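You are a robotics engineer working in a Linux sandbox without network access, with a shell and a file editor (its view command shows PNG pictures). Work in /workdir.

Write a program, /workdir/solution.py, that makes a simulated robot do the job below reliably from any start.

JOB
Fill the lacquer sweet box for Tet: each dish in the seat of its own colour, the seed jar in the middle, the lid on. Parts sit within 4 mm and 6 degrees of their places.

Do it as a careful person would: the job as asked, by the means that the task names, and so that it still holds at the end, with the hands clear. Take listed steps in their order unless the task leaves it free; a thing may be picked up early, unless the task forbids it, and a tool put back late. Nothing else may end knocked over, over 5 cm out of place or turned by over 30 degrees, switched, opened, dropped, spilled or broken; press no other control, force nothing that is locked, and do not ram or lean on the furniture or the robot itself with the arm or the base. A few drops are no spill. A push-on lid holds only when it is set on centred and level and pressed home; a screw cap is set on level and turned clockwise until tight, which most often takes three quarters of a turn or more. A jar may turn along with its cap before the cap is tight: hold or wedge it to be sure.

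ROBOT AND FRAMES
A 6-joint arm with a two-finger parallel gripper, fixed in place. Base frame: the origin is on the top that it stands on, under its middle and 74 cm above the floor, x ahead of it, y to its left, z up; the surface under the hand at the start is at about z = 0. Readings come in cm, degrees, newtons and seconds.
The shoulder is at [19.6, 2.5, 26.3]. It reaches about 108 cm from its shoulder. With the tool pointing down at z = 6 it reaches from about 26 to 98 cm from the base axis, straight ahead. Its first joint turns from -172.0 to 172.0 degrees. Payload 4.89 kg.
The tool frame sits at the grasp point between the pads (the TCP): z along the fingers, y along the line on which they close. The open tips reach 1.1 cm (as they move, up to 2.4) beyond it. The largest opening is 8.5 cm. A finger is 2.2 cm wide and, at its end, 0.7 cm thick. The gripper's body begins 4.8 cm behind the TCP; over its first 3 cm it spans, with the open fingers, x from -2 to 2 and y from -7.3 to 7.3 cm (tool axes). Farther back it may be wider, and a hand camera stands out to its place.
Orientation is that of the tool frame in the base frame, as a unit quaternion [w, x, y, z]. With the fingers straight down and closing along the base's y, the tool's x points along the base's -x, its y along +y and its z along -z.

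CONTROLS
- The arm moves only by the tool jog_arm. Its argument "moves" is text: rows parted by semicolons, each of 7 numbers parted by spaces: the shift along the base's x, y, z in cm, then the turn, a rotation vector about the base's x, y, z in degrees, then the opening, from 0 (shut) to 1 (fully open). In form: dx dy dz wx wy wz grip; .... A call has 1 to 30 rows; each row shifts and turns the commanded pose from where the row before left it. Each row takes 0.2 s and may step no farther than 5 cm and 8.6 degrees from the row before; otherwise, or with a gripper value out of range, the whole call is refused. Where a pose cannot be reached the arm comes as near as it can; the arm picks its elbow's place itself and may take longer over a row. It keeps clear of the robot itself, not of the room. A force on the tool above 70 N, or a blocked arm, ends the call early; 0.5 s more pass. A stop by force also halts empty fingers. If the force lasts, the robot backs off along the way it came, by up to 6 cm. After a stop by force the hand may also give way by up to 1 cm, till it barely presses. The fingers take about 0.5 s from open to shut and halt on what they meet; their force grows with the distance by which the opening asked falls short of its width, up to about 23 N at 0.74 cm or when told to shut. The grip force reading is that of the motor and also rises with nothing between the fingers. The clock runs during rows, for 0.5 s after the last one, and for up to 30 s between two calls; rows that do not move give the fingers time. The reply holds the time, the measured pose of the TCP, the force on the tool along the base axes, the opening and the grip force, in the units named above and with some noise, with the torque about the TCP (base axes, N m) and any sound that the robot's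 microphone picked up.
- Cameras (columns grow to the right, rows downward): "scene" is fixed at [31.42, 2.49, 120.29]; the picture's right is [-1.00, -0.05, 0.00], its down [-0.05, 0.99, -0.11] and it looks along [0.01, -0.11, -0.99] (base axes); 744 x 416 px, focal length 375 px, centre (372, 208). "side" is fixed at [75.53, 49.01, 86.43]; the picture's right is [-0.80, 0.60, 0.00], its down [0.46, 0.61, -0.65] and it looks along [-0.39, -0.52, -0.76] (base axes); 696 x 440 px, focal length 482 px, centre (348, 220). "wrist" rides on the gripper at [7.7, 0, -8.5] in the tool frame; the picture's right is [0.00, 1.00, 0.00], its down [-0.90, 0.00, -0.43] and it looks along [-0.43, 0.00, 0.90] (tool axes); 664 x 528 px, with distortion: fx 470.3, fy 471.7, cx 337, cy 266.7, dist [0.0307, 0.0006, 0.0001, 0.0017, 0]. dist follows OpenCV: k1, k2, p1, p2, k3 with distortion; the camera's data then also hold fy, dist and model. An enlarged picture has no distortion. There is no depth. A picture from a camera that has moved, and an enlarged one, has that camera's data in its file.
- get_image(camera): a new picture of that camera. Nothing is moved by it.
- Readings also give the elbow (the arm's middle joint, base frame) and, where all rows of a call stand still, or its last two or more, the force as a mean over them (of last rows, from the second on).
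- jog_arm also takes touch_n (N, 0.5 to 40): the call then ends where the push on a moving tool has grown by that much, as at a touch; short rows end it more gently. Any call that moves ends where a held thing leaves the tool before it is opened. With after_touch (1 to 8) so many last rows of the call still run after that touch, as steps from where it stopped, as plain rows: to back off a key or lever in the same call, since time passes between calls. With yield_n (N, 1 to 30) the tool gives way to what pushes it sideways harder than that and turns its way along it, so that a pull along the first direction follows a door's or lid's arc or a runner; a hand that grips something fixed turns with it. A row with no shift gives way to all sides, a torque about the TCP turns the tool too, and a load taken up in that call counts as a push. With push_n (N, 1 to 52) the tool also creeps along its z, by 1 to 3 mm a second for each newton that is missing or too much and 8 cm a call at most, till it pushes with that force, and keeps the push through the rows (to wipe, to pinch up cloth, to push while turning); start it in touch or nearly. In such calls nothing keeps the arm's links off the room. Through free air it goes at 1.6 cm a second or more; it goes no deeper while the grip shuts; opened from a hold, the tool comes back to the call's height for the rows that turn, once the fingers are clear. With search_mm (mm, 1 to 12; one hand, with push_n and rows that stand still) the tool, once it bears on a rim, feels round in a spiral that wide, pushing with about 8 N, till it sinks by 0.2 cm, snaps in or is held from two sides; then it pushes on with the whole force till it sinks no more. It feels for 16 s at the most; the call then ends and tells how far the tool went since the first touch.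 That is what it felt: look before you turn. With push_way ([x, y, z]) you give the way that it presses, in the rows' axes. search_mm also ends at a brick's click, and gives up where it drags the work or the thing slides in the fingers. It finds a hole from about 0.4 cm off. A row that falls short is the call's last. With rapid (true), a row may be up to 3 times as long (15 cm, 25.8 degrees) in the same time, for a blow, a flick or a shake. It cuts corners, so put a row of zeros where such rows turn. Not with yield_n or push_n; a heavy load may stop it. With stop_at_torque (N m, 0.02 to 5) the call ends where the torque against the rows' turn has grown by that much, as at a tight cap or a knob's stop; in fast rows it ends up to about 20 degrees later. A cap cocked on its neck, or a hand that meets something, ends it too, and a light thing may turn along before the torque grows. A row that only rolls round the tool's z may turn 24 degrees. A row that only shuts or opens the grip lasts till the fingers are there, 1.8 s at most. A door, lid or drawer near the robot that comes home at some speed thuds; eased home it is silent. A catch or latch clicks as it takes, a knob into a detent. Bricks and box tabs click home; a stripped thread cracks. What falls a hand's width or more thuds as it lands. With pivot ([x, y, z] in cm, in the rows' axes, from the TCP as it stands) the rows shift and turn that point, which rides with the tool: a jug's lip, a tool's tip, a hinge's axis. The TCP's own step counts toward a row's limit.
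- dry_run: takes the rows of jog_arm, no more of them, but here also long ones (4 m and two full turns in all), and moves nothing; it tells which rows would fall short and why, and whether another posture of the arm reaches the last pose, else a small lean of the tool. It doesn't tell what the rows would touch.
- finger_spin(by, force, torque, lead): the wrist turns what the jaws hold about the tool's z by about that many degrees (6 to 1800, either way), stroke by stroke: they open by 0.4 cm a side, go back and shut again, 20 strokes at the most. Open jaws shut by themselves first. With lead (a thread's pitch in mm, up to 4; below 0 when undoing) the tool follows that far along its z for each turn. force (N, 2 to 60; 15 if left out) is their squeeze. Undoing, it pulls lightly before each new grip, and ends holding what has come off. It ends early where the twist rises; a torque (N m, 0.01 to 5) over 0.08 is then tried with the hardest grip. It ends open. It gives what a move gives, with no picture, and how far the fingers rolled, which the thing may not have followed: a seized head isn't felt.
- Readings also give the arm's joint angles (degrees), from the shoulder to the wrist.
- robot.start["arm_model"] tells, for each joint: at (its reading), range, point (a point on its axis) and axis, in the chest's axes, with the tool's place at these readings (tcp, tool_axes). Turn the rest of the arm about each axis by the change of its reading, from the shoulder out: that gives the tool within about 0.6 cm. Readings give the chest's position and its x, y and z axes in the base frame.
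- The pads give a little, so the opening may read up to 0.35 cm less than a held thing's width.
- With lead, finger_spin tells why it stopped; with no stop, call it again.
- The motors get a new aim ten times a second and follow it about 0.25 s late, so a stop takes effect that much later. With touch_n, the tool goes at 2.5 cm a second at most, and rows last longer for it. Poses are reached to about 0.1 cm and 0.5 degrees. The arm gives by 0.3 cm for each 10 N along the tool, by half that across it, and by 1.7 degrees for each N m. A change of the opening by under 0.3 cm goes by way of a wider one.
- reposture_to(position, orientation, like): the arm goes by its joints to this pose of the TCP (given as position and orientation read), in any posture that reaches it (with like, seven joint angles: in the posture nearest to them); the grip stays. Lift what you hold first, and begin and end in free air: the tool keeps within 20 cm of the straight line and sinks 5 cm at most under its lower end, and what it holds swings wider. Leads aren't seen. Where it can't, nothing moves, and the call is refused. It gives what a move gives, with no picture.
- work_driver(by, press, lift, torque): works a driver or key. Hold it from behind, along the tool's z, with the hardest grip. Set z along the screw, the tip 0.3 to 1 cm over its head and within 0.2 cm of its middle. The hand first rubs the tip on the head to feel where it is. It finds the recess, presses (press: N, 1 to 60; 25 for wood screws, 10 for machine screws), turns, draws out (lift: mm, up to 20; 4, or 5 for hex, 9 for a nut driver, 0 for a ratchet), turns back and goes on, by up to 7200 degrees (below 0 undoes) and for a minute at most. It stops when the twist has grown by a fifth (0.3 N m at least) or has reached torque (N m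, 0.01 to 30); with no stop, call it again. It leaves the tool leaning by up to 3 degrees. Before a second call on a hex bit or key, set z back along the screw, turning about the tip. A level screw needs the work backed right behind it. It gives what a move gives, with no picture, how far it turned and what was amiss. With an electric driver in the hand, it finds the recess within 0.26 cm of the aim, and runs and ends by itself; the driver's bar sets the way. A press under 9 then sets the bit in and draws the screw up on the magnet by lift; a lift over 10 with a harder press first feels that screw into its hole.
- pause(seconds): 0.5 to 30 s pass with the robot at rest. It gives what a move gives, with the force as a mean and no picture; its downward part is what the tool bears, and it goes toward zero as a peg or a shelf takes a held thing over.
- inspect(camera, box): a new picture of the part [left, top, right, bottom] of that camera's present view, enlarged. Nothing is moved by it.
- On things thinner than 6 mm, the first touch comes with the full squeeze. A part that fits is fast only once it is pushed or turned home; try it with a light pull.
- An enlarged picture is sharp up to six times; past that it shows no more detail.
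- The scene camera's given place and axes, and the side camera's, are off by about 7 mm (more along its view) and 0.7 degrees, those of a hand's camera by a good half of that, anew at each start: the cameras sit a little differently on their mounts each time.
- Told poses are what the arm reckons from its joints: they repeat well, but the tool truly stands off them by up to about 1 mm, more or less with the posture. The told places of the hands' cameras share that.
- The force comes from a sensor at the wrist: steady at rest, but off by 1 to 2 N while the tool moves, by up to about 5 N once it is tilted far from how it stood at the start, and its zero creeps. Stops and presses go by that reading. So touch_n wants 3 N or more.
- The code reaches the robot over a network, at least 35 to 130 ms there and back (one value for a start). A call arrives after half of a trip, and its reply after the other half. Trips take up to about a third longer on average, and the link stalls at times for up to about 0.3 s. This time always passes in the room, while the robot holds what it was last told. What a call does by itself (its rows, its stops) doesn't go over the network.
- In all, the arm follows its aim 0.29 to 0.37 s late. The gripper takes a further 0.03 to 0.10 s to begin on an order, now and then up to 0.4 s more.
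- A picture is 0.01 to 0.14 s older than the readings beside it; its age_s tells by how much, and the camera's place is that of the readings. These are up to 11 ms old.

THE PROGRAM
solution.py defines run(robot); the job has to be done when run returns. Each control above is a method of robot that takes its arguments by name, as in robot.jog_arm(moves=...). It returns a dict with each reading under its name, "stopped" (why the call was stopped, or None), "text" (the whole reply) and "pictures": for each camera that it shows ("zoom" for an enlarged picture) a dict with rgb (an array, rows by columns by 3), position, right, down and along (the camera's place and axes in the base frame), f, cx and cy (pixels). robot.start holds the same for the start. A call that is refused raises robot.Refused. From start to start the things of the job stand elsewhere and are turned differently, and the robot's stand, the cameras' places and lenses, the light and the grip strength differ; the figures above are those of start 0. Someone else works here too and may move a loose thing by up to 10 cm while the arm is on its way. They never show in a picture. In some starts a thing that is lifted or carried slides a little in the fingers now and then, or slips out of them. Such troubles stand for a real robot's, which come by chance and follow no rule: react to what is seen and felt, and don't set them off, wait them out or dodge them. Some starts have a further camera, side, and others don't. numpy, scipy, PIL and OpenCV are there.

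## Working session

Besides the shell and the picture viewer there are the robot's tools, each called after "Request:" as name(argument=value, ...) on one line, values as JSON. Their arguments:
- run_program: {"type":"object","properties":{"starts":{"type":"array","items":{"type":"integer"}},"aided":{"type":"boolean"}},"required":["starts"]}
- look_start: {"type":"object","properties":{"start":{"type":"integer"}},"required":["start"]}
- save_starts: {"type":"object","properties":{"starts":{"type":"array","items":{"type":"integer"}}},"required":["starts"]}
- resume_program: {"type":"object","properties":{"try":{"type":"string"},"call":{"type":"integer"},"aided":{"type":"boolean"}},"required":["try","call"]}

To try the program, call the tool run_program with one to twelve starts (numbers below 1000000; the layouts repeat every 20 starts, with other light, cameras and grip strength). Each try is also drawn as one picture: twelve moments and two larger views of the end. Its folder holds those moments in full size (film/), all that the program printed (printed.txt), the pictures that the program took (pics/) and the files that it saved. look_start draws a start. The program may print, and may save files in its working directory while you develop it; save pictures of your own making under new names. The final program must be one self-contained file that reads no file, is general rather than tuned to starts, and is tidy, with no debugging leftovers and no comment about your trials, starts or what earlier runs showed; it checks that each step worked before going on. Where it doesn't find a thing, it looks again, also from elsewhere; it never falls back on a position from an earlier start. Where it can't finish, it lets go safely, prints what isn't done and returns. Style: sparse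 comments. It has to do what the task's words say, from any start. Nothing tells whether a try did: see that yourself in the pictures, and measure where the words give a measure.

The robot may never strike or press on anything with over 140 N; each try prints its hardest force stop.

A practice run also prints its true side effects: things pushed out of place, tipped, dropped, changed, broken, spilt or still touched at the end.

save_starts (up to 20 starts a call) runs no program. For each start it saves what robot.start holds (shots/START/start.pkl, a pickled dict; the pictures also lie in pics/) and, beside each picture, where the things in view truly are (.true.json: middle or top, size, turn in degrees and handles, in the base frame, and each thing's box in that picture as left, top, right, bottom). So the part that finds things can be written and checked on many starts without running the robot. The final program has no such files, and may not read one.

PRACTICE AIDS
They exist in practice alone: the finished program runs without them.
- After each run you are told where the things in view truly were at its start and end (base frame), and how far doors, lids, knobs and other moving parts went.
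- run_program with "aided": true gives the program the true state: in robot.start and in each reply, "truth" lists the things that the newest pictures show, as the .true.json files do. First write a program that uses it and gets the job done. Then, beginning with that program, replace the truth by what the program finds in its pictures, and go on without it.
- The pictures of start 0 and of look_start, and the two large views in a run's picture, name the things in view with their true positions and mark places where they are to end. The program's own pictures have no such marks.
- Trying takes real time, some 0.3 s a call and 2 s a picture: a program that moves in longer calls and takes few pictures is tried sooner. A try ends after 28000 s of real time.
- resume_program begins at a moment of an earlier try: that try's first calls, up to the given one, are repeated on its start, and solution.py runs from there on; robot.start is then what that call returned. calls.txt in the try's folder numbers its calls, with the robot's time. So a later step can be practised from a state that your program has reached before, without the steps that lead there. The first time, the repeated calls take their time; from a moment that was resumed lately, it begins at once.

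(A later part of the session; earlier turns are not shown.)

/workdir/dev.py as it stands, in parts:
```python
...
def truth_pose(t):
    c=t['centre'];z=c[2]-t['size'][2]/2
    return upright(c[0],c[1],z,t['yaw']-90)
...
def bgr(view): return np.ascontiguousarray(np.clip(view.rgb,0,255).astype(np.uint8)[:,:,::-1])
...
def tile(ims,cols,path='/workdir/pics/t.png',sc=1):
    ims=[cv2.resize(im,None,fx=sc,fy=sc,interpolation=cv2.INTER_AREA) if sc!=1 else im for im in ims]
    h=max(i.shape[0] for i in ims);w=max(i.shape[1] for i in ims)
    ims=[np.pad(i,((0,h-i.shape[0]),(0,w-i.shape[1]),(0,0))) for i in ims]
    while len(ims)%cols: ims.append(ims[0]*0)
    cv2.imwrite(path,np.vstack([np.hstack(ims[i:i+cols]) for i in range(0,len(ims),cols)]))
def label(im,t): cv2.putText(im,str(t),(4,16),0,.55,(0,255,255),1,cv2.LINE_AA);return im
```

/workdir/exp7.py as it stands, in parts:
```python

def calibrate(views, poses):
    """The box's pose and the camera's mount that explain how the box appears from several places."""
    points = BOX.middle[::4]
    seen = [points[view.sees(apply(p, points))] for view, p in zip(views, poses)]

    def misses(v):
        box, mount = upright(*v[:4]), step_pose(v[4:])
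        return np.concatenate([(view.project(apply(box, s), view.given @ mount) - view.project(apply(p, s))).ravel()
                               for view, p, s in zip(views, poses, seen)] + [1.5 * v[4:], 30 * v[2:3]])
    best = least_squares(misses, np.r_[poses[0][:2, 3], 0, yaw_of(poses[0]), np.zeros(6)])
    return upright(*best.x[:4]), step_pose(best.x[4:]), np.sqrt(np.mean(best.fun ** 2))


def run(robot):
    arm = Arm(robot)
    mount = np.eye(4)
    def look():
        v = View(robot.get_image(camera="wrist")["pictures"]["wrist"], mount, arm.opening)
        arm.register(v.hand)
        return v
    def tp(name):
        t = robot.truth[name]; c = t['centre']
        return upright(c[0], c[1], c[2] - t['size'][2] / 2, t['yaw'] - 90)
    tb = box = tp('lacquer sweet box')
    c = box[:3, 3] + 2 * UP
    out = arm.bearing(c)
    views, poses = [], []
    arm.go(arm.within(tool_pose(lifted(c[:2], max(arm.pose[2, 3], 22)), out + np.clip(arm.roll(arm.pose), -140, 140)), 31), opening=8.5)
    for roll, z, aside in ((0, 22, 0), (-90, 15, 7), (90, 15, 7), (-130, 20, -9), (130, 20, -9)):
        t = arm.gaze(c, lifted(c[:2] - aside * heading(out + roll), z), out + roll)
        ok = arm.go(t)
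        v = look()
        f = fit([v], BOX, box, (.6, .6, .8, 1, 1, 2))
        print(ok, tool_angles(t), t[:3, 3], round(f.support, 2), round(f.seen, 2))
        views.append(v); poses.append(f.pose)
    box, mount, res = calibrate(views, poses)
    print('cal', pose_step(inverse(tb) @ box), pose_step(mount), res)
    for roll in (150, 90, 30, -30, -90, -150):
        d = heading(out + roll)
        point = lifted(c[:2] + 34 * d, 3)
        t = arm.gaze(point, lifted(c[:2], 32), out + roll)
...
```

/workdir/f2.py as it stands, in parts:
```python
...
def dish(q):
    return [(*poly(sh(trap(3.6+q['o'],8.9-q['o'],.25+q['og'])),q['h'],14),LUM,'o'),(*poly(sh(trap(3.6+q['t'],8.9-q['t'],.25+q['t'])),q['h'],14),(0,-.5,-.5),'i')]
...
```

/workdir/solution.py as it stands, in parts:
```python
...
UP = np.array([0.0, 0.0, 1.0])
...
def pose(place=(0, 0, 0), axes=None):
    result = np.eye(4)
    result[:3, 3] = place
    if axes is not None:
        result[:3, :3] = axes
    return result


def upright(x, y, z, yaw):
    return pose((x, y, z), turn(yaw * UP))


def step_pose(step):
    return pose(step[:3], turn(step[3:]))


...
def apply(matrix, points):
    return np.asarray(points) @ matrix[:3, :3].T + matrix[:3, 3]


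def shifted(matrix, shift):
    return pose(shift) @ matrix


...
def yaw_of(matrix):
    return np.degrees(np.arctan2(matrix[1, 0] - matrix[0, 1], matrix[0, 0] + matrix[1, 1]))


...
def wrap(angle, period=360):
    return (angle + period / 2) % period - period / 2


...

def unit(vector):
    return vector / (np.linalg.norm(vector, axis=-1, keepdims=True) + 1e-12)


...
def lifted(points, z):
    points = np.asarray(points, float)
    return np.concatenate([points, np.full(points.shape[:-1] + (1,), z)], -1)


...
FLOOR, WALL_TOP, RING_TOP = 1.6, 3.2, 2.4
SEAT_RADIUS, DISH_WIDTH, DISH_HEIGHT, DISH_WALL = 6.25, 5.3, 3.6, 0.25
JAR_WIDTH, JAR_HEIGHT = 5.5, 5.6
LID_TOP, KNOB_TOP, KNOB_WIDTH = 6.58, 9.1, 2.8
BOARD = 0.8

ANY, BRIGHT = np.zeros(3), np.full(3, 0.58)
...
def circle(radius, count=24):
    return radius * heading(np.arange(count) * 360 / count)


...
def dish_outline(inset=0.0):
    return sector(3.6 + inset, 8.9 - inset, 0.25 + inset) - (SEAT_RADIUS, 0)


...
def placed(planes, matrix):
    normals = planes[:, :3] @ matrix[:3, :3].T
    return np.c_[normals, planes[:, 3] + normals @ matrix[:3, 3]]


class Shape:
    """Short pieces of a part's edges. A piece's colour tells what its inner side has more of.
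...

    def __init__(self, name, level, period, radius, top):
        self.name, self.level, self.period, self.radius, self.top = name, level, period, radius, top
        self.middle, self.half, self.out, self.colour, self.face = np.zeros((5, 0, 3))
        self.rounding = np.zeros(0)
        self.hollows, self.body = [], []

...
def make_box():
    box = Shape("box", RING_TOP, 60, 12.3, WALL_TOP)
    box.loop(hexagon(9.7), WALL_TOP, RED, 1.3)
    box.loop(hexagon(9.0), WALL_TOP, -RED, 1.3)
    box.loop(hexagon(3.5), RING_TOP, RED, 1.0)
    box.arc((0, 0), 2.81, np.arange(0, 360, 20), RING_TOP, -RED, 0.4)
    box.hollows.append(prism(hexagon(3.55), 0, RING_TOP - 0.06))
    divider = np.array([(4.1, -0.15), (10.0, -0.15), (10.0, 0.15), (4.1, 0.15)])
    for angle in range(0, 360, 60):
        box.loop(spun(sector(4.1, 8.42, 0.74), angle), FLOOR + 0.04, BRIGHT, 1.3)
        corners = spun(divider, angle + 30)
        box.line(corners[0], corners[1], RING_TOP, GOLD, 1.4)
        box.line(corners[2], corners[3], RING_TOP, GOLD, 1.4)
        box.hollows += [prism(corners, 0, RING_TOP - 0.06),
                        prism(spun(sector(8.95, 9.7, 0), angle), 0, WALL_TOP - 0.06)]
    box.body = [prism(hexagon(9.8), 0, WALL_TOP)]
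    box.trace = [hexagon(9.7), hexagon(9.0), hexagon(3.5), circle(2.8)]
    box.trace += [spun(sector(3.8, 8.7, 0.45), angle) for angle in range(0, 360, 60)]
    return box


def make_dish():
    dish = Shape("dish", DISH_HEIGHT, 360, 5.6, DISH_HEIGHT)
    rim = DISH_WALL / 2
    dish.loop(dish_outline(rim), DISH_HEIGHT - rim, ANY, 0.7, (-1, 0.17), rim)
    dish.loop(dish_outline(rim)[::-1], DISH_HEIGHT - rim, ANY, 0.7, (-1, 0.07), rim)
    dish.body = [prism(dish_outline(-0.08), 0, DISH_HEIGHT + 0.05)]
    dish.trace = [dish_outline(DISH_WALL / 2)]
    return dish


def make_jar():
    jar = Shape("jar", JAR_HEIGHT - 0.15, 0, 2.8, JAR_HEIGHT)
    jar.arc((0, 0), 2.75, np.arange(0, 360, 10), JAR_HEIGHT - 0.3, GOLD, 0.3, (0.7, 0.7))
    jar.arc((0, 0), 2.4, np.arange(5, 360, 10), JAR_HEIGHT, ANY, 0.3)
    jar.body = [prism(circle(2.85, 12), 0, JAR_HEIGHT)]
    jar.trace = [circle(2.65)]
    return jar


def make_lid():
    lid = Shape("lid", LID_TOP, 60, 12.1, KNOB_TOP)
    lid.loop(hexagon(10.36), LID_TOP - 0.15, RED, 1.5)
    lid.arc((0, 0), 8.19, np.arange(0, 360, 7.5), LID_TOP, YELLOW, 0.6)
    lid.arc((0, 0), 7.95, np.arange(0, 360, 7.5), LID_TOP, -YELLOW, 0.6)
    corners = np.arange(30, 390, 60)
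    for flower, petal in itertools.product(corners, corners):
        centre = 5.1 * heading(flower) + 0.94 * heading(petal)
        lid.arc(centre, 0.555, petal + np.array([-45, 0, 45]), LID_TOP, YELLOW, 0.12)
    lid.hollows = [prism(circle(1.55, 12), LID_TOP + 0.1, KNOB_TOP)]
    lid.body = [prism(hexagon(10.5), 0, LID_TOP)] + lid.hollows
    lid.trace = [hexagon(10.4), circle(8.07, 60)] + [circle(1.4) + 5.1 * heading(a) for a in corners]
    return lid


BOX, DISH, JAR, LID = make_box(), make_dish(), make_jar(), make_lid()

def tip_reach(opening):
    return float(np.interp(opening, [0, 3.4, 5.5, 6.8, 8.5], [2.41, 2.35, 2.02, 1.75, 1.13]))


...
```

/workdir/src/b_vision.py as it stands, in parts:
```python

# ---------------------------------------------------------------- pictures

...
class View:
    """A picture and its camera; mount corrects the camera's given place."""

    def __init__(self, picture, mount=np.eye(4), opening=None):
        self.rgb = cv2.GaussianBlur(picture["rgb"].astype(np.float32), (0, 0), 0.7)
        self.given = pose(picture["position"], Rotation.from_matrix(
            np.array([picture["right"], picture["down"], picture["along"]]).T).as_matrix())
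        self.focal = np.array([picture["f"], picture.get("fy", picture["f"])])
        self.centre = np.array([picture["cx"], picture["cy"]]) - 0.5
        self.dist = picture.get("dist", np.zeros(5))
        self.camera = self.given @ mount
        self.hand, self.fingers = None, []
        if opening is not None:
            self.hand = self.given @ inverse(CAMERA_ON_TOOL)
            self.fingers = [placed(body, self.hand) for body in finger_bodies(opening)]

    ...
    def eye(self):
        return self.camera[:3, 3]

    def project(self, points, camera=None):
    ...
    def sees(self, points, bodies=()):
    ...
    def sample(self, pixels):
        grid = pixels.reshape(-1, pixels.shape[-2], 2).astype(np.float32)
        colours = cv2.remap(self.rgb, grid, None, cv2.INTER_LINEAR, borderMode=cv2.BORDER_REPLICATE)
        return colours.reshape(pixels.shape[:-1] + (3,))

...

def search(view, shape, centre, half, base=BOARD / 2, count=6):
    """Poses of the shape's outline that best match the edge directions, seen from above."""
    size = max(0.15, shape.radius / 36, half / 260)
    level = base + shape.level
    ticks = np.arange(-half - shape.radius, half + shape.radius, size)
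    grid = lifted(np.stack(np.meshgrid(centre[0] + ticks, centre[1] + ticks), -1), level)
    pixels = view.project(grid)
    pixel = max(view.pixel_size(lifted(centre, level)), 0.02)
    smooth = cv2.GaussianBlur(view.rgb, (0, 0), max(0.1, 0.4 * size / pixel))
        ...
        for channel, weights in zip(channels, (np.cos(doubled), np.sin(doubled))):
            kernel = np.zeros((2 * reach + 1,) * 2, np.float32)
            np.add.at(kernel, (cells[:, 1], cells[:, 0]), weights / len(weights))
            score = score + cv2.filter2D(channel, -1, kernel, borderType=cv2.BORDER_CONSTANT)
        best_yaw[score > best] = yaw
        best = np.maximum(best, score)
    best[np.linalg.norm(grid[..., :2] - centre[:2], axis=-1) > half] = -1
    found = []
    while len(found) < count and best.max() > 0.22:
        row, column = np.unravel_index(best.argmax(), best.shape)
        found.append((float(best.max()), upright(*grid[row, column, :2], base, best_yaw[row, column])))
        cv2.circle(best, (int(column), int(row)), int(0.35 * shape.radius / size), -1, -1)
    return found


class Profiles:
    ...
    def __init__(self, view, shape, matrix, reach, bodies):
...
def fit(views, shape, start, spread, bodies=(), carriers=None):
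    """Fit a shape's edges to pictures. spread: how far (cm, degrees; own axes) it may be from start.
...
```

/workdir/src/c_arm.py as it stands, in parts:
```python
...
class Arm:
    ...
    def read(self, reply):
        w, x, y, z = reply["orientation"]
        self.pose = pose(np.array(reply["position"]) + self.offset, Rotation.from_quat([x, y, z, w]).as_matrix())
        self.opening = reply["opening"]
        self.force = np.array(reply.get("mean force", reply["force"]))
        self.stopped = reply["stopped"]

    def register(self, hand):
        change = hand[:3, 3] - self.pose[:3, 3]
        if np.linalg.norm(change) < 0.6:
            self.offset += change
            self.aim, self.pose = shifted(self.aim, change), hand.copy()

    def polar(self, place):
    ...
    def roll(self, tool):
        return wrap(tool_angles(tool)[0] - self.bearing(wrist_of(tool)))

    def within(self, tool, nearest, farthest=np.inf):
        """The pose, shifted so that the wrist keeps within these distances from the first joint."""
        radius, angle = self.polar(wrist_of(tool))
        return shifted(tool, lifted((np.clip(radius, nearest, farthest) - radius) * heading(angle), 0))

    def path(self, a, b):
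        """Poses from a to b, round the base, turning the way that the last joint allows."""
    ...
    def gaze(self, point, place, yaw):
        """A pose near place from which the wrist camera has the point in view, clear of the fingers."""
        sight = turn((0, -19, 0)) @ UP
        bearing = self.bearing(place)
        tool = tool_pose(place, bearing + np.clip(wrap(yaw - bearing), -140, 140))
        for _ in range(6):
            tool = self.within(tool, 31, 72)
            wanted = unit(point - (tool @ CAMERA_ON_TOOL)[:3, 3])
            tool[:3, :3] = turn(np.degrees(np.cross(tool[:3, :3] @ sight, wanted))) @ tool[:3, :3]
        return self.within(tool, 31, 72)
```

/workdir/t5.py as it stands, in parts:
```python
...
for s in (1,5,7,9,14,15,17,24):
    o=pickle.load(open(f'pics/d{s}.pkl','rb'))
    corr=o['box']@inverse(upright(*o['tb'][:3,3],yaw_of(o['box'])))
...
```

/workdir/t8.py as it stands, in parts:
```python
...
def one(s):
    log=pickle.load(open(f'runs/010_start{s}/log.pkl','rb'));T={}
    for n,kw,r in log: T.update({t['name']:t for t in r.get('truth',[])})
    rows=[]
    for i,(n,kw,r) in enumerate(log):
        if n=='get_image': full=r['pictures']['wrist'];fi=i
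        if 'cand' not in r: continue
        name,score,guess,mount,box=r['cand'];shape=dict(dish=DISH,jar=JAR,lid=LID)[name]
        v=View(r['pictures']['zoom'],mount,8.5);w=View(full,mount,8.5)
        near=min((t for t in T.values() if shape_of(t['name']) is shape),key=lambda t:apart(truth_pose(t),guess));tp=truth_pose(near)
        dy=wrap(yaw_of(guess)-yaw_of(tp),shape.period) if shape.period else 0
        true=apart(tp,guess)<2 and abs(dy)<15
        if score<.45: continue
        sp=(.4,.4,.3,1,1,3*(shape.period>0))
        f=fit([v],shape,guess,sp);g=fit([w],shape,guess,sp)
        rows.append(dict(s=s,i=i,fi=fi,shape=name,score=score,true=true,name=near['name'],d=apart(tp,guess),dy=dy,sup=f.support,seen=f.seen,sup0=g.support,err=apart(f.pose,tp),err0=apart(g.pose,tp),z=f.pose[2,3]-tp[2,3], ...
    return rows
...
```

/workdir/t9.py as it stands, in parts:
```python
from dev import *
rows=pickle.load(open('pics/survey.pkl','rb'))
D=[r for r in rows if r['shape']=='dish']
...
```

View /workdir/pics/t.png

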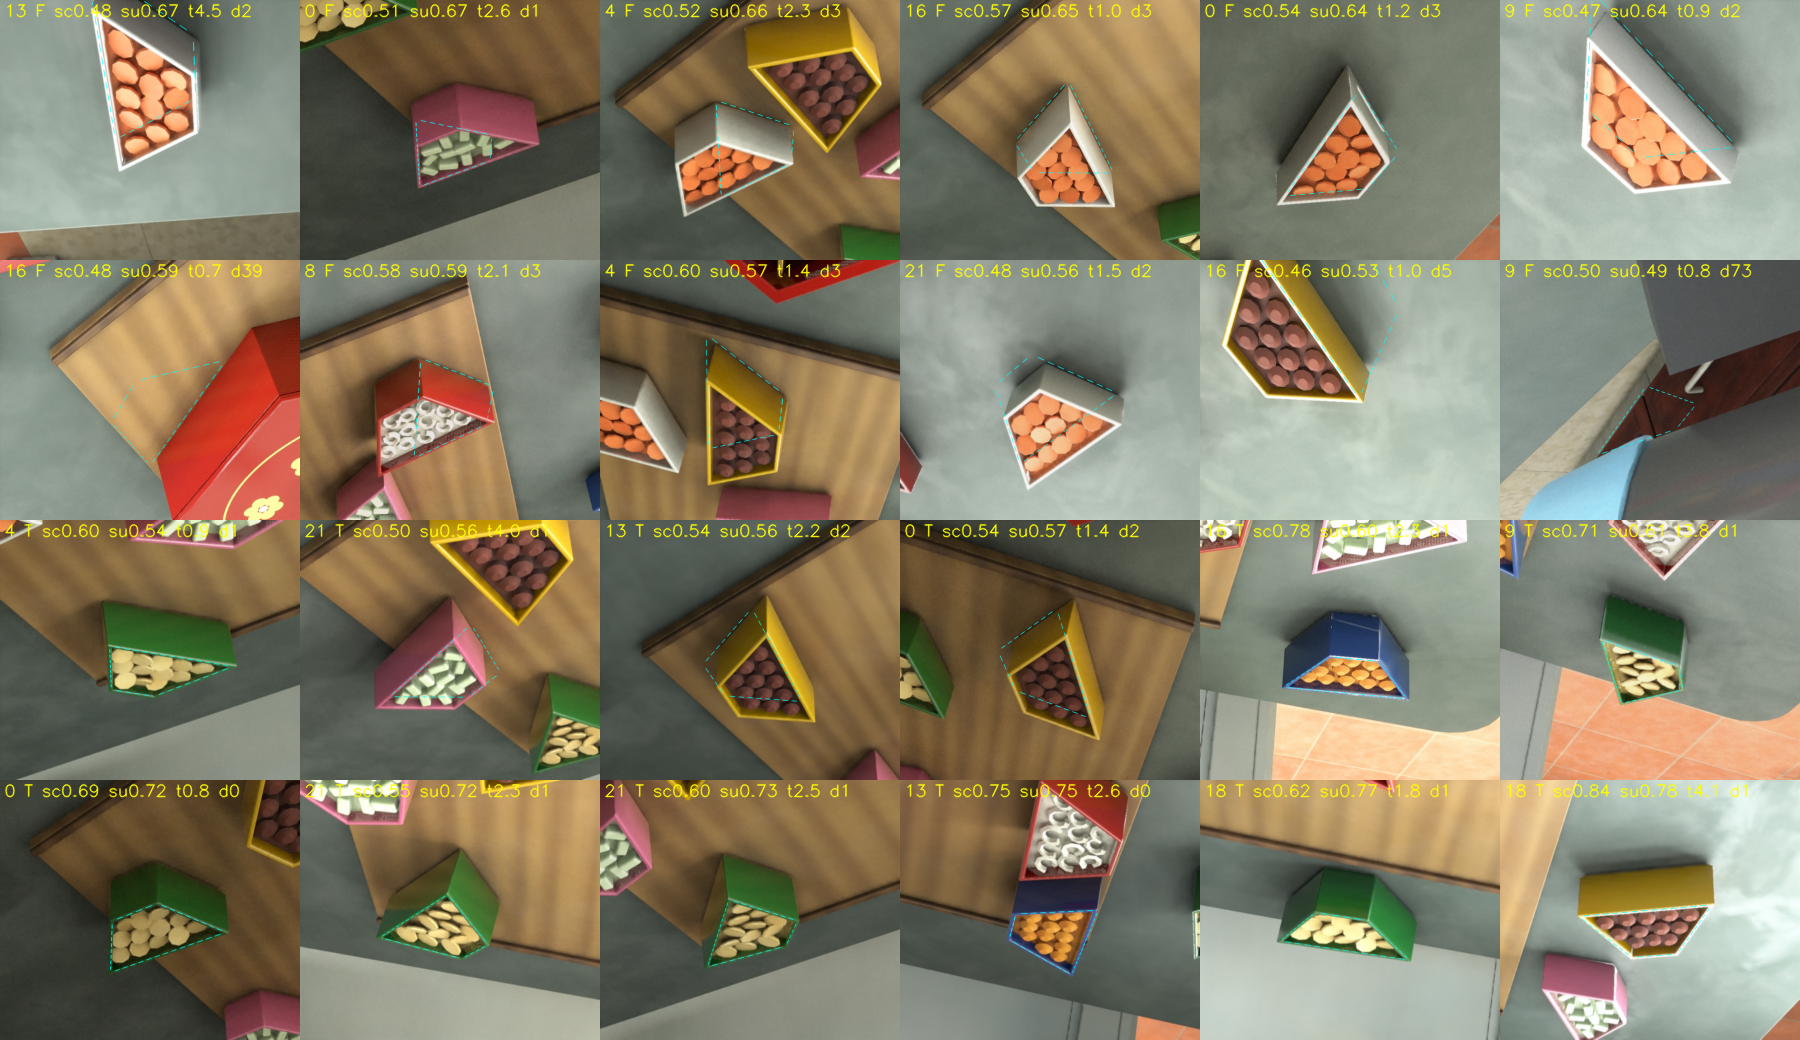

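View /workdir/pics/t2.png

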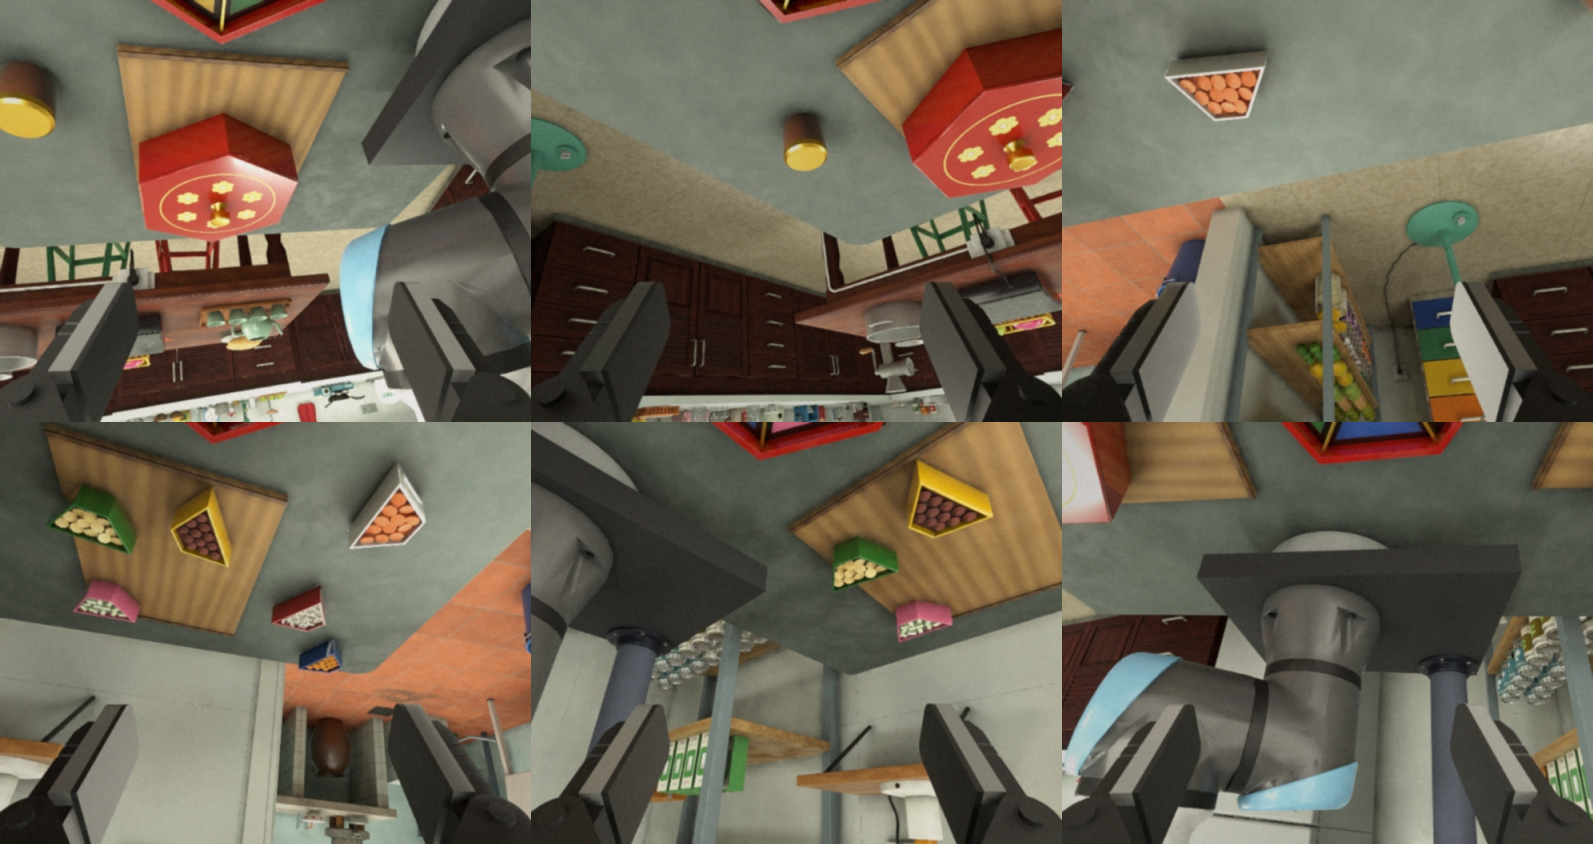

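```bash
cd /workdir && python3 - <<'E'
s=open('src/a_geometry.py').read()
s=s.replace('''    def __init__(self, name, level, period, radius, top):
        self.name, self.level, self.period, self.radius, self.top = name, level, period, radius, top
''','''    def __init__(self, name, level, period, radius, top, support, width=0.0, depth=0.0):
        self.name, self.level, self.period, self.radius, self.top = name, level, period, radius, top
        self.support, self.width, self.depth = support, width, depth
''')
s=s.replace('Shape("box", RING_TOP, 60, 12.3, WALL_TOP)','Shape("box", level=RING_TOP, period=60, radius=12.3, top=WALL_TOP, support=0.33)')
s=s.replace('Shape("dish", DISH_HEIGHT, 360, 5.6, DISH_HEIGHT)','Shape("dish", level=DISH_HEIGHT, period=360, radius=5.6, top=DISH_HEIGHT, support=0.52,\n                 width=5.3, depth=1.5)')
s=s.replace('Shape("jar", JAR_HEIGHT - 0.15, 0, 2.8, JAR_HEIGHT)','Shape("jar", level=JAR_HEIGHT - 0.15, period=0, radius=2.8, top=JAR_HEIGHT, support=0.42,\n                width=5.5, depth=1.4)')
s=s.replace('Shape("lid", LID_TOP, 60, 12.1, KNOB_TOP)','Shape("lid", level=LID_TOP, period=60, radius=12.1, top=KNOB_TOP, support=0.2, width=2.8, depth=1.9)')
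s=s.replace('''SEAT_RADIUS, DISH_WIDTH, DISH_HEIGHT, DISH_WALL = 6.25, 5.3, 3.6, 0.25
JAR_WIDTH, JAR_HEIGHT = 5.5, 5.6
LID_TOP, KNOB_TOP, KNOB_WIDTH = 6.58, 9.1, 2.8
BOARD = 0.8
''','''SEAT_RADIUS, DISH_HEIGHT, DISH_WALL = 6.25, 3.6, 0.25
JAR_HEIGHT, LID_TOP, KNOB_TOP, BOARD = 5.6, 6.58, 9.1, 0.8
''')
s=s.replace('''def unit(vector):''','''def levelled(matrix):
    return upright(*matrix[:3, 3], yaw_of(matrix))


def turned_like(matrix, other, period):
    """The pose, turned by whole periods about its own z to lie nearest to the other."""
    gap = wrap(yaw_of(other) - yaw_of(matrix))
    return matrix @ upright(0, 0, 0, round(gap / period) * period if period else gap)


def unit(vector):''')
s=s.replace('''def tip_reach(''','''def dish_seat(angle):
    return upright(0, 0, FLOOR, angle) @ pose((SEAT_RADIUS, 0, 0))


def tip_reach(''')
open('src/a_geometry.py','w').write(s)

s=open('src/b_vision.py').read()
s=s.replace('''    def __init__(self, picture, mount=np.eye(4), opening=None):
''','''    def __init__(self, picture, mount=np.eye(4), opening=None, name="wrist"):
        self.name = name
''')
s=s.replace("int(0.35 * shape.radius / size)","int(0.5 * shape.radius / size)")
s=s.replace("def search(view, shape, centre, half, base=BOARD / 2, count=6):","def search(view, shape, centre, half, base, least, count):").replace("best.max() > 0.22","best.max() > least")
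s+='''

def calibrate(views, poses):
    """The box's pose and the camera's mount that explain how the box appears from several places."""
    points = BOX.middle[::4]
    seen = [points[view.sees(apply(p, points))] for view, p in zip(views, poses)]

    def misses(values):
        box, mount = upright(*values[:4]), step_pose(values[4:])
        gaps = [view.project(apply(box, s), view.given @ mount) - view.project(apply(p, s))
                for view, p, s in zip(views, poses, seen)]
        return np.r_[np.concatenate(gaps).ravel(), 1.5 * values[4:], 30 * values[2]]
    best = least_squares(misses, np.r_[poses[0][:2, 3], 0, yaw_of(poses[0]), np.zeros(6)])
    return upright(*best.x[:4]), step_pose(best.x[4:]), np.sqrt(np.mean(best.fun ** 2))


def grid(xs, ys, z):
    return lifted(np.stack(np.meshgrid(xs, ys), -1), z)


def contrast(view, points):
    """Colour steps between diagonal neighbours of a grid of points."""
    colours = np.sqrt(view.sample(view.project(points)) + 8)
    return np.maximum(np.linalg.norm(colours[1:, 1:] - colours[:-1, :-1], axis=-1),
                      np.linalg.norm(colours[1:, :-1] - colours[:-1, 1:], axis=-1))


def holds_sweets(view, dish):
    inside = grid(np.linspace(-1.2, 1.6, 8), np.linspace(-1.6, 1.6, 9), DISH_HEIGHT - 0.4)
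    return np.median(contrast(view, apply(dish, inside))) > 0.6


# ---------------------------------------------------------------- colours

PAINTS = dict(red=(150, 28, 25), yellow=(200, 160, 25), green=(36, 105, 42),
              blue=(36, 66, 155), pink=(200, 88, 128), white=(200, 200, 200))


def chroma(rgb):
    return rgb / (np.sum(rgb, -1, keepdims=True) + 1)


def likeness(samples):
    """Log-likelihood of each paint, allowing for glare and for light thrown back by wood."""
    if len(samples) < 8:
        return np.zeros(len(PAINTS))
    pale, warm = (g.reshape(-1, 1) for g in np.meshgrid(np.linspace(0, 0.75, 10), np.linspace(0, 0.85, 7) ** 2))
    paints = np.array(list(PAINTS.values()))[:, None]
    shades = chroma((paints * (1 - pale) + 200 * pale) * (1 - warm) + warm * np.array([165, 115, 60]))
    gaps = np.linalg.norm(chroma(samples)[:, None, None] - shades, axis=-1)
    scores = np.log(np.exp(-(gaps / 0.025) ** 2 / 2).mean(-1) + 0.003).mean(0)
    return (scores - scores.max()) * min(len(samples) / 40, 1)


def wall_colours(view, dish, bodies):
    corners, points = dish_outline(), [np.zeros((0, 3))]
    for a, b in zip(corners, np.roll(corners, -1, 0)):
        out = dish[:3, :3] @ np.cross(lifted(unit(b - a), 0), UP)
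        if unit(view.eye - apply(dish, lifted((a + b) / 2, 2))) @ out > 0.2:
            row = a + (b - a) * np.linspace(0.12, 0.88, int(2 * np.linalg.norm(b - a)))[:, None]
            points += [lifted(row, z) for z in (1.3, 1.9, 2.5, 3.0)]
    return view.colours(apply(dish, np.vstack(points)), bodies)


def seat_colours(views, box):
    """The angle of each paint's seat in the box."""
    floor = grid(np.linspace(-1.2, 1.3, 5), np.linspace(-1.2, 1.2, 4), 0).reshape(-1, 3)
    walls = [placed(planes, box) for planes in BOX.hollows]
    scores = [likeness(np.vstack([view.colours(apply(box @ dish_seat(angle), floor), walls) for view in views]))
              for angle in range(0, 360, 60)]
    print("seats", np.array(scores).round(1).tolist())  #dbg
    return 60 * linear_sum_assignment(np.transpose(scores), maximize=True)[1]
'''
open('src/b_vision.py','w').write(s)

s=open('src/c_arm.py').read()
s=s.replace('''        change = hand[:3, 3] - self.pose[:3, 3]
        if np.linalg.norm(change) < 0.6:
            self.offset += change
            self.aim, self.pose = shifted(self.aim, change), hand.copy()
''','''        """Take the hand's pose, as a picture gives it, for the start of the next move."""
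        change = hand[:3, 3] - self.pose[:3, 3]
        if np.linalg.norm(change) < 0.6:
            self.offset += change
        self.aim, self.pose = hand.copy(), hand.copy()
''')
s=s.replace("self.within(tool, 31, 72)","self.within(tool, 33, 75)")
s=s.replace("        self.force = np.array(reply.get(\"mean force\", reply[\"force\"]))\n","        self.force = np.array(reply.get(\"mean force\", reply[\"force\"]))  #dbg\n")
open('src/c_arm.py','w').write(s)
E
cat > t10.py <<'E'
from dev import *
rows=pickle.load(open('pics/survey.pkl','rb'))
names=list(PAINTS)
for s in (0,3,4,8,9,10,13,16,18,21):
    log=pickle.load(open(f'runs/010_start{s}/log.pkl','rb'))
    L=np.zeros((6,6));worst=[];tex=[]
    for r in rows:
        if r['s']==s and r['shape']=='dish' and r['true'] and r['score']>.58:
            z=log[r['i']][2];v=View(z['pictures']['zoom'],z['cand'][3],8.5)
            l=likeness(wall_colours(v,r['pose'],[]));i=names.index(r['name'].split()[0]);L[i]+=l
            worst.append((round(l[i]-np.delete(l,i).max(),2),names[i]))
    print(s,'pair %.2f'%min(L[i,i]+L[j,j]-L[i,j]-L[j,i] for i in range(6) for j in range(i)),sorted(worst)[:4])
    mount,box=z['cand'][3:]
    V=[View(r['pictures']['wrist'],mount,8.5) for n,k,r in log if n=='get_image'][:5]
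    print(seat_colours(V,box))
E
python3 t10.py 2>&1 | cut -c1-260
```

```text
0 pair 1.30 [(np.float64(0.61), 'green'), (np.float64(0.69), 'green'), (np.float64(1.09), 'white'), (np.float64(1.16), 'white')]
seats [[0.0, -3.3, -3.3, -3.2, -2.6, -3.2], [-3.7, 0.0, -3.0, -3.7, -3.7, -3.6], [-3.1, -3.1, 0.0, -3.1, -3.1, -3.1], [-3.1, -3.1, -3.1, 0.0, -3.1, -3.1], [-1.6, -4.2, -4.2, -3.9, 0.0, -4.0], [-3.3, -3.1, -1.7, -1.7, -2.7, 0.0]]
[  0  60 120 180 240 300]
3 pair 1.52 [(np.float64(1.18), 'white'), (np.float64(1.52), 'green'), (np.float64(1.54), 'white'), (np.float64(2.06), 'yellow')]
seats [[0.0, -3.3, -3.3, -3.1, -1.5, -3.2], [-3.9, 0.0, -3.7, -3.9, -3.9, -3.9], [-3.2, -3.2, 0.0, -3.2, -3.2, -3.2], [-3.2, -3.2, -3.2, 0.0, -3.2, -3.2], [-2.2, -4.2, -4.3, -3.9, 0.0, -4.0], [-3.8, -4.0, -2.0, -1.6, -2.8, 0.0]]
[  0  60 120 180 240 300]
4 pair 0.81 [(np.float64(-1.49), 'pink'), (np.float64(-0.58), 'pink'), (np.float64(1.33), 'white'), (np.float64(1.33), 'white')]
seats [[0.0, -3.4, -3.4, -3.2, -1.7, -3.2], [-3.6, 0.0, -2.5, -3.6, -3.6, -3.4], [-3.1, -3.1, 0.0, -3.1, -3.1, -3.1], [-3.0, -3.0, -3.0, 0.0, -3.0, -3.0], [-2.0, -4.3, -4.3, -3.9, 0.0, -4.0], [-3.9, -4.1, -1.9, -1.6, -3.0, 0.0]]
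[  0  60 120 180 240 300]
8 pair 2.42 [(np.float64(-1.53), 'pink'), (np.float64(0.59), 'green'), (np.float64(1.54), 'white'), (np.float64(1.63), 'yellow')]
seats [[0.0, -3.1, -3.1, -3.1, -2.7, -3.1], [-3.6, 0.0, -3.5, -3.6, -3.6, -3.6], [-3.2, -3.2, 0.0, -3.2, -3.2, -3.2], [-3.5, -3.5, -3.5, 0.0, -3.5, -3.5], [-1.6, -4.3, -4.3, -3.4, 0.0, -3.5], [-3.8, -4.2, -2.1, -1.5, -2.8, 0.0]]
[  0  60 120 180 240 300]
9 pair 1.17 [(np.float64(1.02), 'red'), (np.float64(1.17), 'yellow'), (np.float64(1.6), 'white'), (np.float64(1.61), 'white')]
seats [[0.0, -3.4, -3.4, -3.3, -1.5, -3.3], [-3.4, 0.0, -1.5, -3.3, -3.4, -2.9], [-3.1, -3.1, 0.0, -3.1, -3.1, -3.1], [-3.0, -3.0, -3.0, 0.0, -3.0, -3.0], [-2.0, -4.1, -4.0, -3.1, 0.0, -3.2], [-4.1, -4.5, -2.2, -1.4, -3.0, 0.0]]
[  0  60 120 180 240 300]
10 pair 4.89 [(np.float64(1.67), 'white'), (np.float64(1.67), 'white'), (np.float64(1.73), 'yellow'), (np.float64(2.11), 'green')]
seats [[0.0, -3.3, -3.3, -3.2, -1.3, -3.2], [-3.2, 0.0, -2.3, -3.3, -3.3, -3.2], [-2.4, -2.4, 0.0, -2.4, -2.4, -2.4], [-2.9, -2.9, -2.9, 0.0, -2.9, -2.9], [-2.6, -3.9, -3.9, -3.6, 0.0, -3.7], [-4.2, -4.6, -2.1, -1.3, -3.1, 0.0]]
[  0  60 120 180 240 300]
13 pair 4.41 [(np.float64(0.67), 'green'), (np.float64(1.01), 'pink'), (np.float64(1.64), 'white'), (np.float64(1.66), 'white')]
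seats [[0.0, -3.4, -3.4, -3.3, -1.5, -3.3], [-3.7, 0.0, -3.0, -3.8, -3.7, -3.6], [-3.1, -3.1, 0.0, -3.1, -3.1, -3.1], [-3.2, -3.2, -3.2, 0.0, -3.2, -3.2], [-2.2, -4.3, -4.3, -4.1, 0.0, -4.2], [-4.1, -4.2, -1.8, -1.7, -3.2, 0.0]]
[  0  60 120 180 240 300]
16 pair 3.87 [(np.float64(0.08), 'pink'), (np.float64(1.2), 'white'), (np.float64(1.24), 'white'), (np.float64(1.35), 'green')]
seats [[0.0, -3.4, -3.4, -3.2, -1.7, -3.3], [-3.4, 0.0, -0.9, -3.2, -3.4, -2.8], [-3.1, -3.1, 0.0, -3.1, -3.1, -3.1], [-3.0, -3.0, -3.0, 0.0, -3.0, -3.0], [-1.8, -4.2, -4.1, -3.1, 0.0, -3.2], [-4.1, -4.6, -2.2, -1.3, -3.0, 0.0]]
[  0  60 120 180 240 300]
18 pair 5.33 [(np.float64(1.53), 'white'), (np.float64(1.86), 'pink'), (np.float64(2.11), 'green'), (np.float64(2.36), 'red')]
seats [[0.0, -3.2, -3.3, -3.0, -2.1, -3.1], [-3.6, 0.0, -2.0, -3.2, -3.6, -2.8], [-3.2, -3.2, 0.0, -3.2, -3.2, -3.2], [-3.1, -3.1, -3.1, 0.0, -3.1, -3.1], [-2.4, -4.2, -4.2, -4.1, 0.0, -4.2], [-4.2, -4.5, -2.0, -1.5, -3.2, 0.0]]
[  0  60 120 180 240 300]
21 pair 4.27 [(np.float64(0.97), 'pink'), (np.float64(1.16), 'white'), (np.float64(1.17), 'pink'), (np.float64(1.3), 'white')]
seats [[0.0, -3.4, -3.4, -3.3, -1.8, -3.3], [-3.6, 0.0, -2.1, -3.6, -3.6, -3.4], [-3.1, -3.1, 0.0, -3.1, -3.1, -3.1], [-3.1, -3.1, -3.1, 0.0, -3.1, -3.1], [-2.0, -4.2, -4.3, -3.7, 0.0, -3.8], [-4.0, -4.4, -2.1, -1.5, -3.0, 0.0]]
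[  0  60 120 180 240 300]
```

```bash
cd /workdir && cat > t11.py <<'E'
from dev import *
rows=pickle.load(open('pics/survey.pkl','rb'))
names=list(PAINTS);data=[]
def parts(v,m):
    o=dish_outline();rim=[];inner=[]
    for a,b in zip(o,np.roll(o,-1,0)):
        out=np.cross(lifted(unit(b-a),0),UP);row=a+(b-a)*np.linspace(.15,.85,int(2*np.linalg.norm(b-a)))[:,None]
        rim+=list(lifted(row,3.58)-out*.12)
        if unit(v.eye-apply(m,lifted((a+b)/2,2)))@m[:3,:3]@out<-.3: inner+=list(lifted(row,3.35)-out*.25)
    return wall_colours(v,m,[]),v.colours(apply(m,np.array(rim))),v.colours(apply(m,np.array(inner))) if inner else np.zeros((0,3))
ims=[]
for s in (0,3,4,8,9,10,13,16,18,21):
    log=pickle.load(open(f'runs/010_start{s}/log.pkl','rb'))
    for r in rows:
        if r['s']==s and r['shape']=='dish' and r['true'] and r['score']>.58:
            z=log[r['i']][2];v=View(z['pictures']['zoom'],z['cand'][3],8.5);i=names.index(r['name'].split()[0])
            data.append((s,'survey',i,*parts(v,r['pose'])))
            if i in(0,4): ims.append(label(cv2.resize(bgr(v),(200,170),interpolation=cv2.INTER_AREA),s))
for s in (1,5,7,9,14,15,17,24):
    o=pickle.load(open(f'pics/d{s}.pkl','rb'))
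    for ob in o['obs']:
        if ob['kind']=='gaze' and 'dish' in ob['name']:
            v=View(ob['pic'],o['mount'],ob['opening']);t=truth_pose(ob['truth'][ob['name']])
            f=fit([v],DISH,t,(.3,.3,.3,1,1,2));data.append((s+100,'gaze',names.index(ob['name'].split()[0]),*parts(v,f.pose)))
pickle.dump(data,open('pics/col2.pkl','wb'))
pl=[]
for k in (3,4,5):
    im=np.full((600,600,3),40,np.uint8)
    for d in data:
        for c in d[k]:
            l=np.log(c+3);x,y=l[0]-l[1],l[2]-l[1]
            cv2.circle(im,(int(230+x*140),int(300-y*140)),1,PAINTS[names[d[2]]][::-1],-1)
    pl.append(label(im,['wall','rim','inner'][k-3]))
tile(ims,9,path='pics/t2.png');a=cv2.imread('pics/t2.png');cv2.imwrite('pics/t.png',np.vstack([np.hstack(pl),a]))
E
python3 t11.py
```

```text
(no output)
```

View /workdir/pics/t.png

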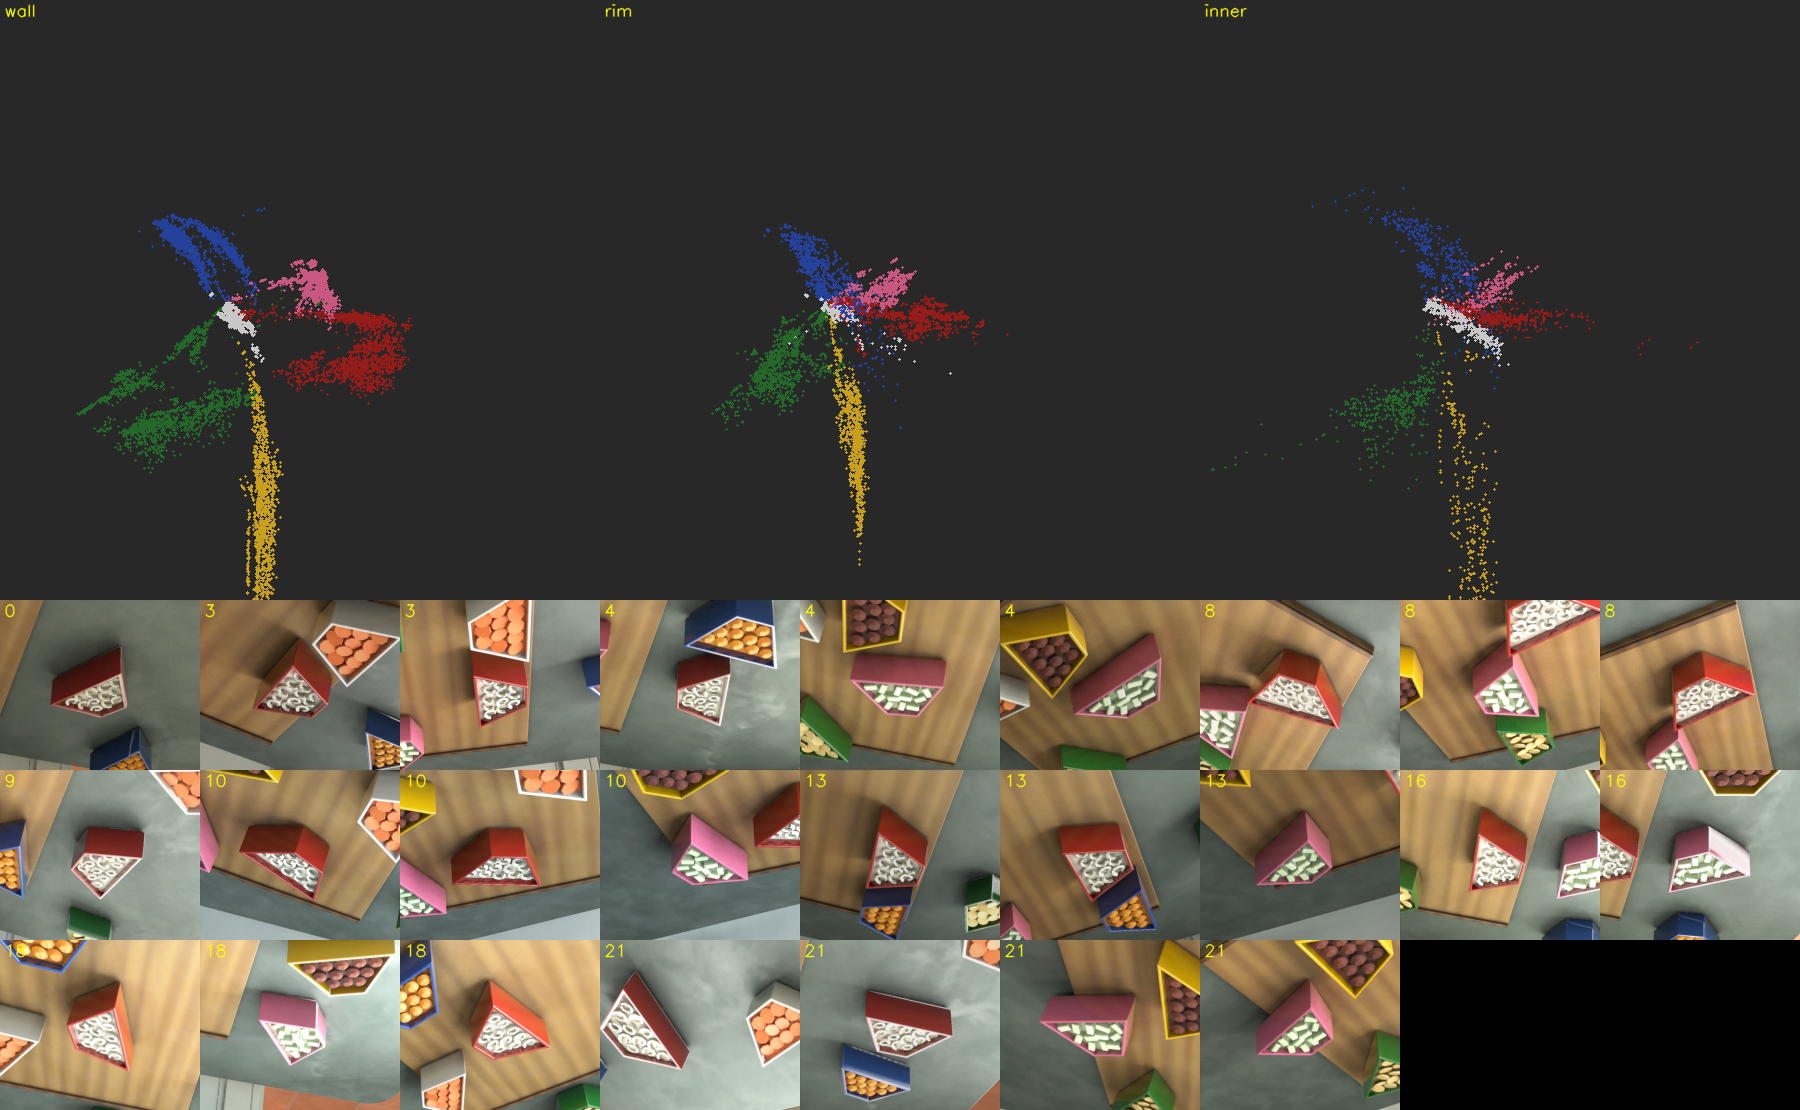

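```bash
cd /workdir && cat > t12.py <<'E'
from dev import *
data=pickle.load(open('pics/col2.pkl','rb'));names=list(PAINTS)
def ratios(c):
    l=np.log(c+3);return l[:,[0,2]]-l[:,1:2]
for i in range(6):
    X=np.vstack([ratios(d[3]) for d in data if d[2]==i]);print(names[i],np.median(X,0),X.std(0))
import os
if not os.path.exists('pics/seats.pkl'):
    S=[]
    floor=grid(np.linspace(-1.2,1.3,5),np.linspace(-1.2,1.2,4),0).reshape(-1,3)
    for s in (0,3,4,8,9,10,13,16,18,21):
        log=pickle.load(open(f'runs/010_start{s}/log.pkl','rb'));mount,box=[r for n,k,r in log if 'cand' in r][0]['cand'][3:]
        V=[View(r['pictures']['wrist'],mount,8.5) for n,k,r in log if n=='get_image'][:5]
        S.append([np.vstack([v.colours(apply(box@dish_seat(a),floor),[placed(h,box) for h in BOX.hollows]) for v in V]) for a in range(0,360,60)])
    pickle.dump(S,open('pics/seats.pkl','wb'))
S=pickle.load(open('pics/seats.pkl','rb'))
for i in range(6): print('seat',names[i],[np.median(ratios(s[i]),0).round(1).tolist() for s in S])
P=np.array([(1.05,-.3,.25,.2),(.22,-1.35,.1,.45),(-.55,-.7,.25,.25),(-.3,.5,.17,.2),(.62,.15,.13,.15),(.03,-.1,.09,.1)])
def like(c):
    if len(c)<8: return np.zeros(6)
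    g=(((ratios(c)[:,None]-P[:,:2])/P[:,2:])**2).sum(-1)
    l=-(2*np.log(1+g/2)+np.log(P[:,2]*P[:,3])).mean(0)
    return (l-l.max())*min(len(c)/40,1)
pair=lambda L:min(L[i,i]+L[j,j]-L[i,j]-L[j,i] for i in range(6) for j in range(i) if L[i].any() and L[j].any())
m=sorted((round(float(like(d[3])[d[2]]-np.delete(like(d[3]),d[2]).max()),2),d[0],names[d[2]],len(d[3])) for d in data);print(m[:10])
out=[]
for s in sorted({d[0] for d in data}):
    L=np.zeros((6,6))
    for d in data:
        if d[0]==s: L[d[2]]+=like(d[3])
    out.append(pair(L))
print(np.array(out));print(np.array([pair(np.array([like(c) for c in s])) for s in S]))
E
python3 t12.py
```

```text
red [ 0.92 -0.36] [0.28 0.18]
yellow [ 0.23 -1.63] [0.05 0.66]
green [-0.46 -0.77] [0.3  0.26]
blue [-0.26  0.41] [0.18 0.13]
pink [0.61 0.12] [0.14 0.09]
white [ 0.01 -0.11] [0.05 0.07]
seat red [[0.800000011920929, -0.10000000149011612], [0.699999988079071, -0.10000000149011612], [0.699999988079071, -0.10000000149011612], [0.8999999761581421, -0.10000000149011612], [0.699999988079071, -0.10000000149011612], [0.699999988079071, 0.0], [0.699999988079071, -0.10000000149011612], [0.699999988079071, -0.10000000149011612], [0.800000011920929, -0.10000000149011612], [0.699999988079071, -0.10000000149011612]]
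seat yellow [[0.20000000298023224, -1.100000023841858], [0.20000000298023224, -1.2000000476837158], [0.10000000149011612, -1.100000023841858], [0.20000000298023224, -1.2000000476837158], [0.10000000149011612, -0.800000011920929], [0.10000000149011612, -1.100000023841858], [0.20000000298023224, -1.0], [0.10000000149011612, -0.699999988079071], [0.10000000149011612, -0.800000011920929], [0.10000000149011612, -1.0]]
seat green [[-0.5, -0.6000000238418579], [-0.6000000238418579, -0.6000000238418579], [-0.6000000238418579, -0.6000000238418579], [-0.6000000238418579, -0.6000000238418579], [-0.5, -0.5], [-0.699999988079071, -0.5], [-0.6000000238418579, -0.5], [-0.5, -0.5], [-0.4000000059604645, -0.4000000059604645], [-0.5, -0.6000000238418579]]
seat blue [[-0.4000000059604645, 0.5], [-0.30000001192092896, 0.6000000238418579], [-0.4000000059604645, 0.5], [-0.30000001192092896, 0.5], [-0.4000000059604645, 0.5], [-0.5, 0.6000000238418579], [-0.30000001192092896, 0.5], [-0.4000000059604645, 0.5], [-0.30000001192092896, 0.5], [-0.4000000059604645, 0.5]]
seat pink [[0.6000000238418579, 0.20000000298023224], [0.6000000238418579, 0.20000000298023224], [0.5, 0.20000000298023224], [0.4000000059604645, 0.10000000149011612], [0.5, 0.20000000298023224], [0.5, 0.30000001192092896], [0.5, 0.20000000298023224], [0.4000000059604645, 0.20000000298023224], [0.5, 0.20000000298023224], [0.5, 0.20000000298023224]]
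seat white [[0.0, -0.10000000149011612], [0.0, -0.0], [-0.0, -0.0], [0.0, -0.0], [0.0, -0.0], [-0.0, -0.0], [-0.0, -0.0], [0.0, 0.0], [-0.0, -0.0], [0.0, -0.0]]
[(-4.66, 101, 'red', 76), (-0.76, 16, 'pink', 76), (-0.1, 13, 'green', 76), (-0.01, 115, 'green', 124), (0.4, 21, 'red', 76), (0.48, 105, 'red', 48), (0.95, 101, 'blue', 76), (0.97, 109, 'red', 76), (1.03, 101, 'green', 124), (1.06, 109, 'blue', 48)]
[12.   10.32  6.46  7.35  8.88  9.37  8.27  5.25  7.35  9.28  1.39  3.87  2.76  4.8   5.01  5.19  8.31  5.44]
[4.81 3.7  3.76 4.23 2.22 2.12 3.56 2.59 4.13 3.35]
```

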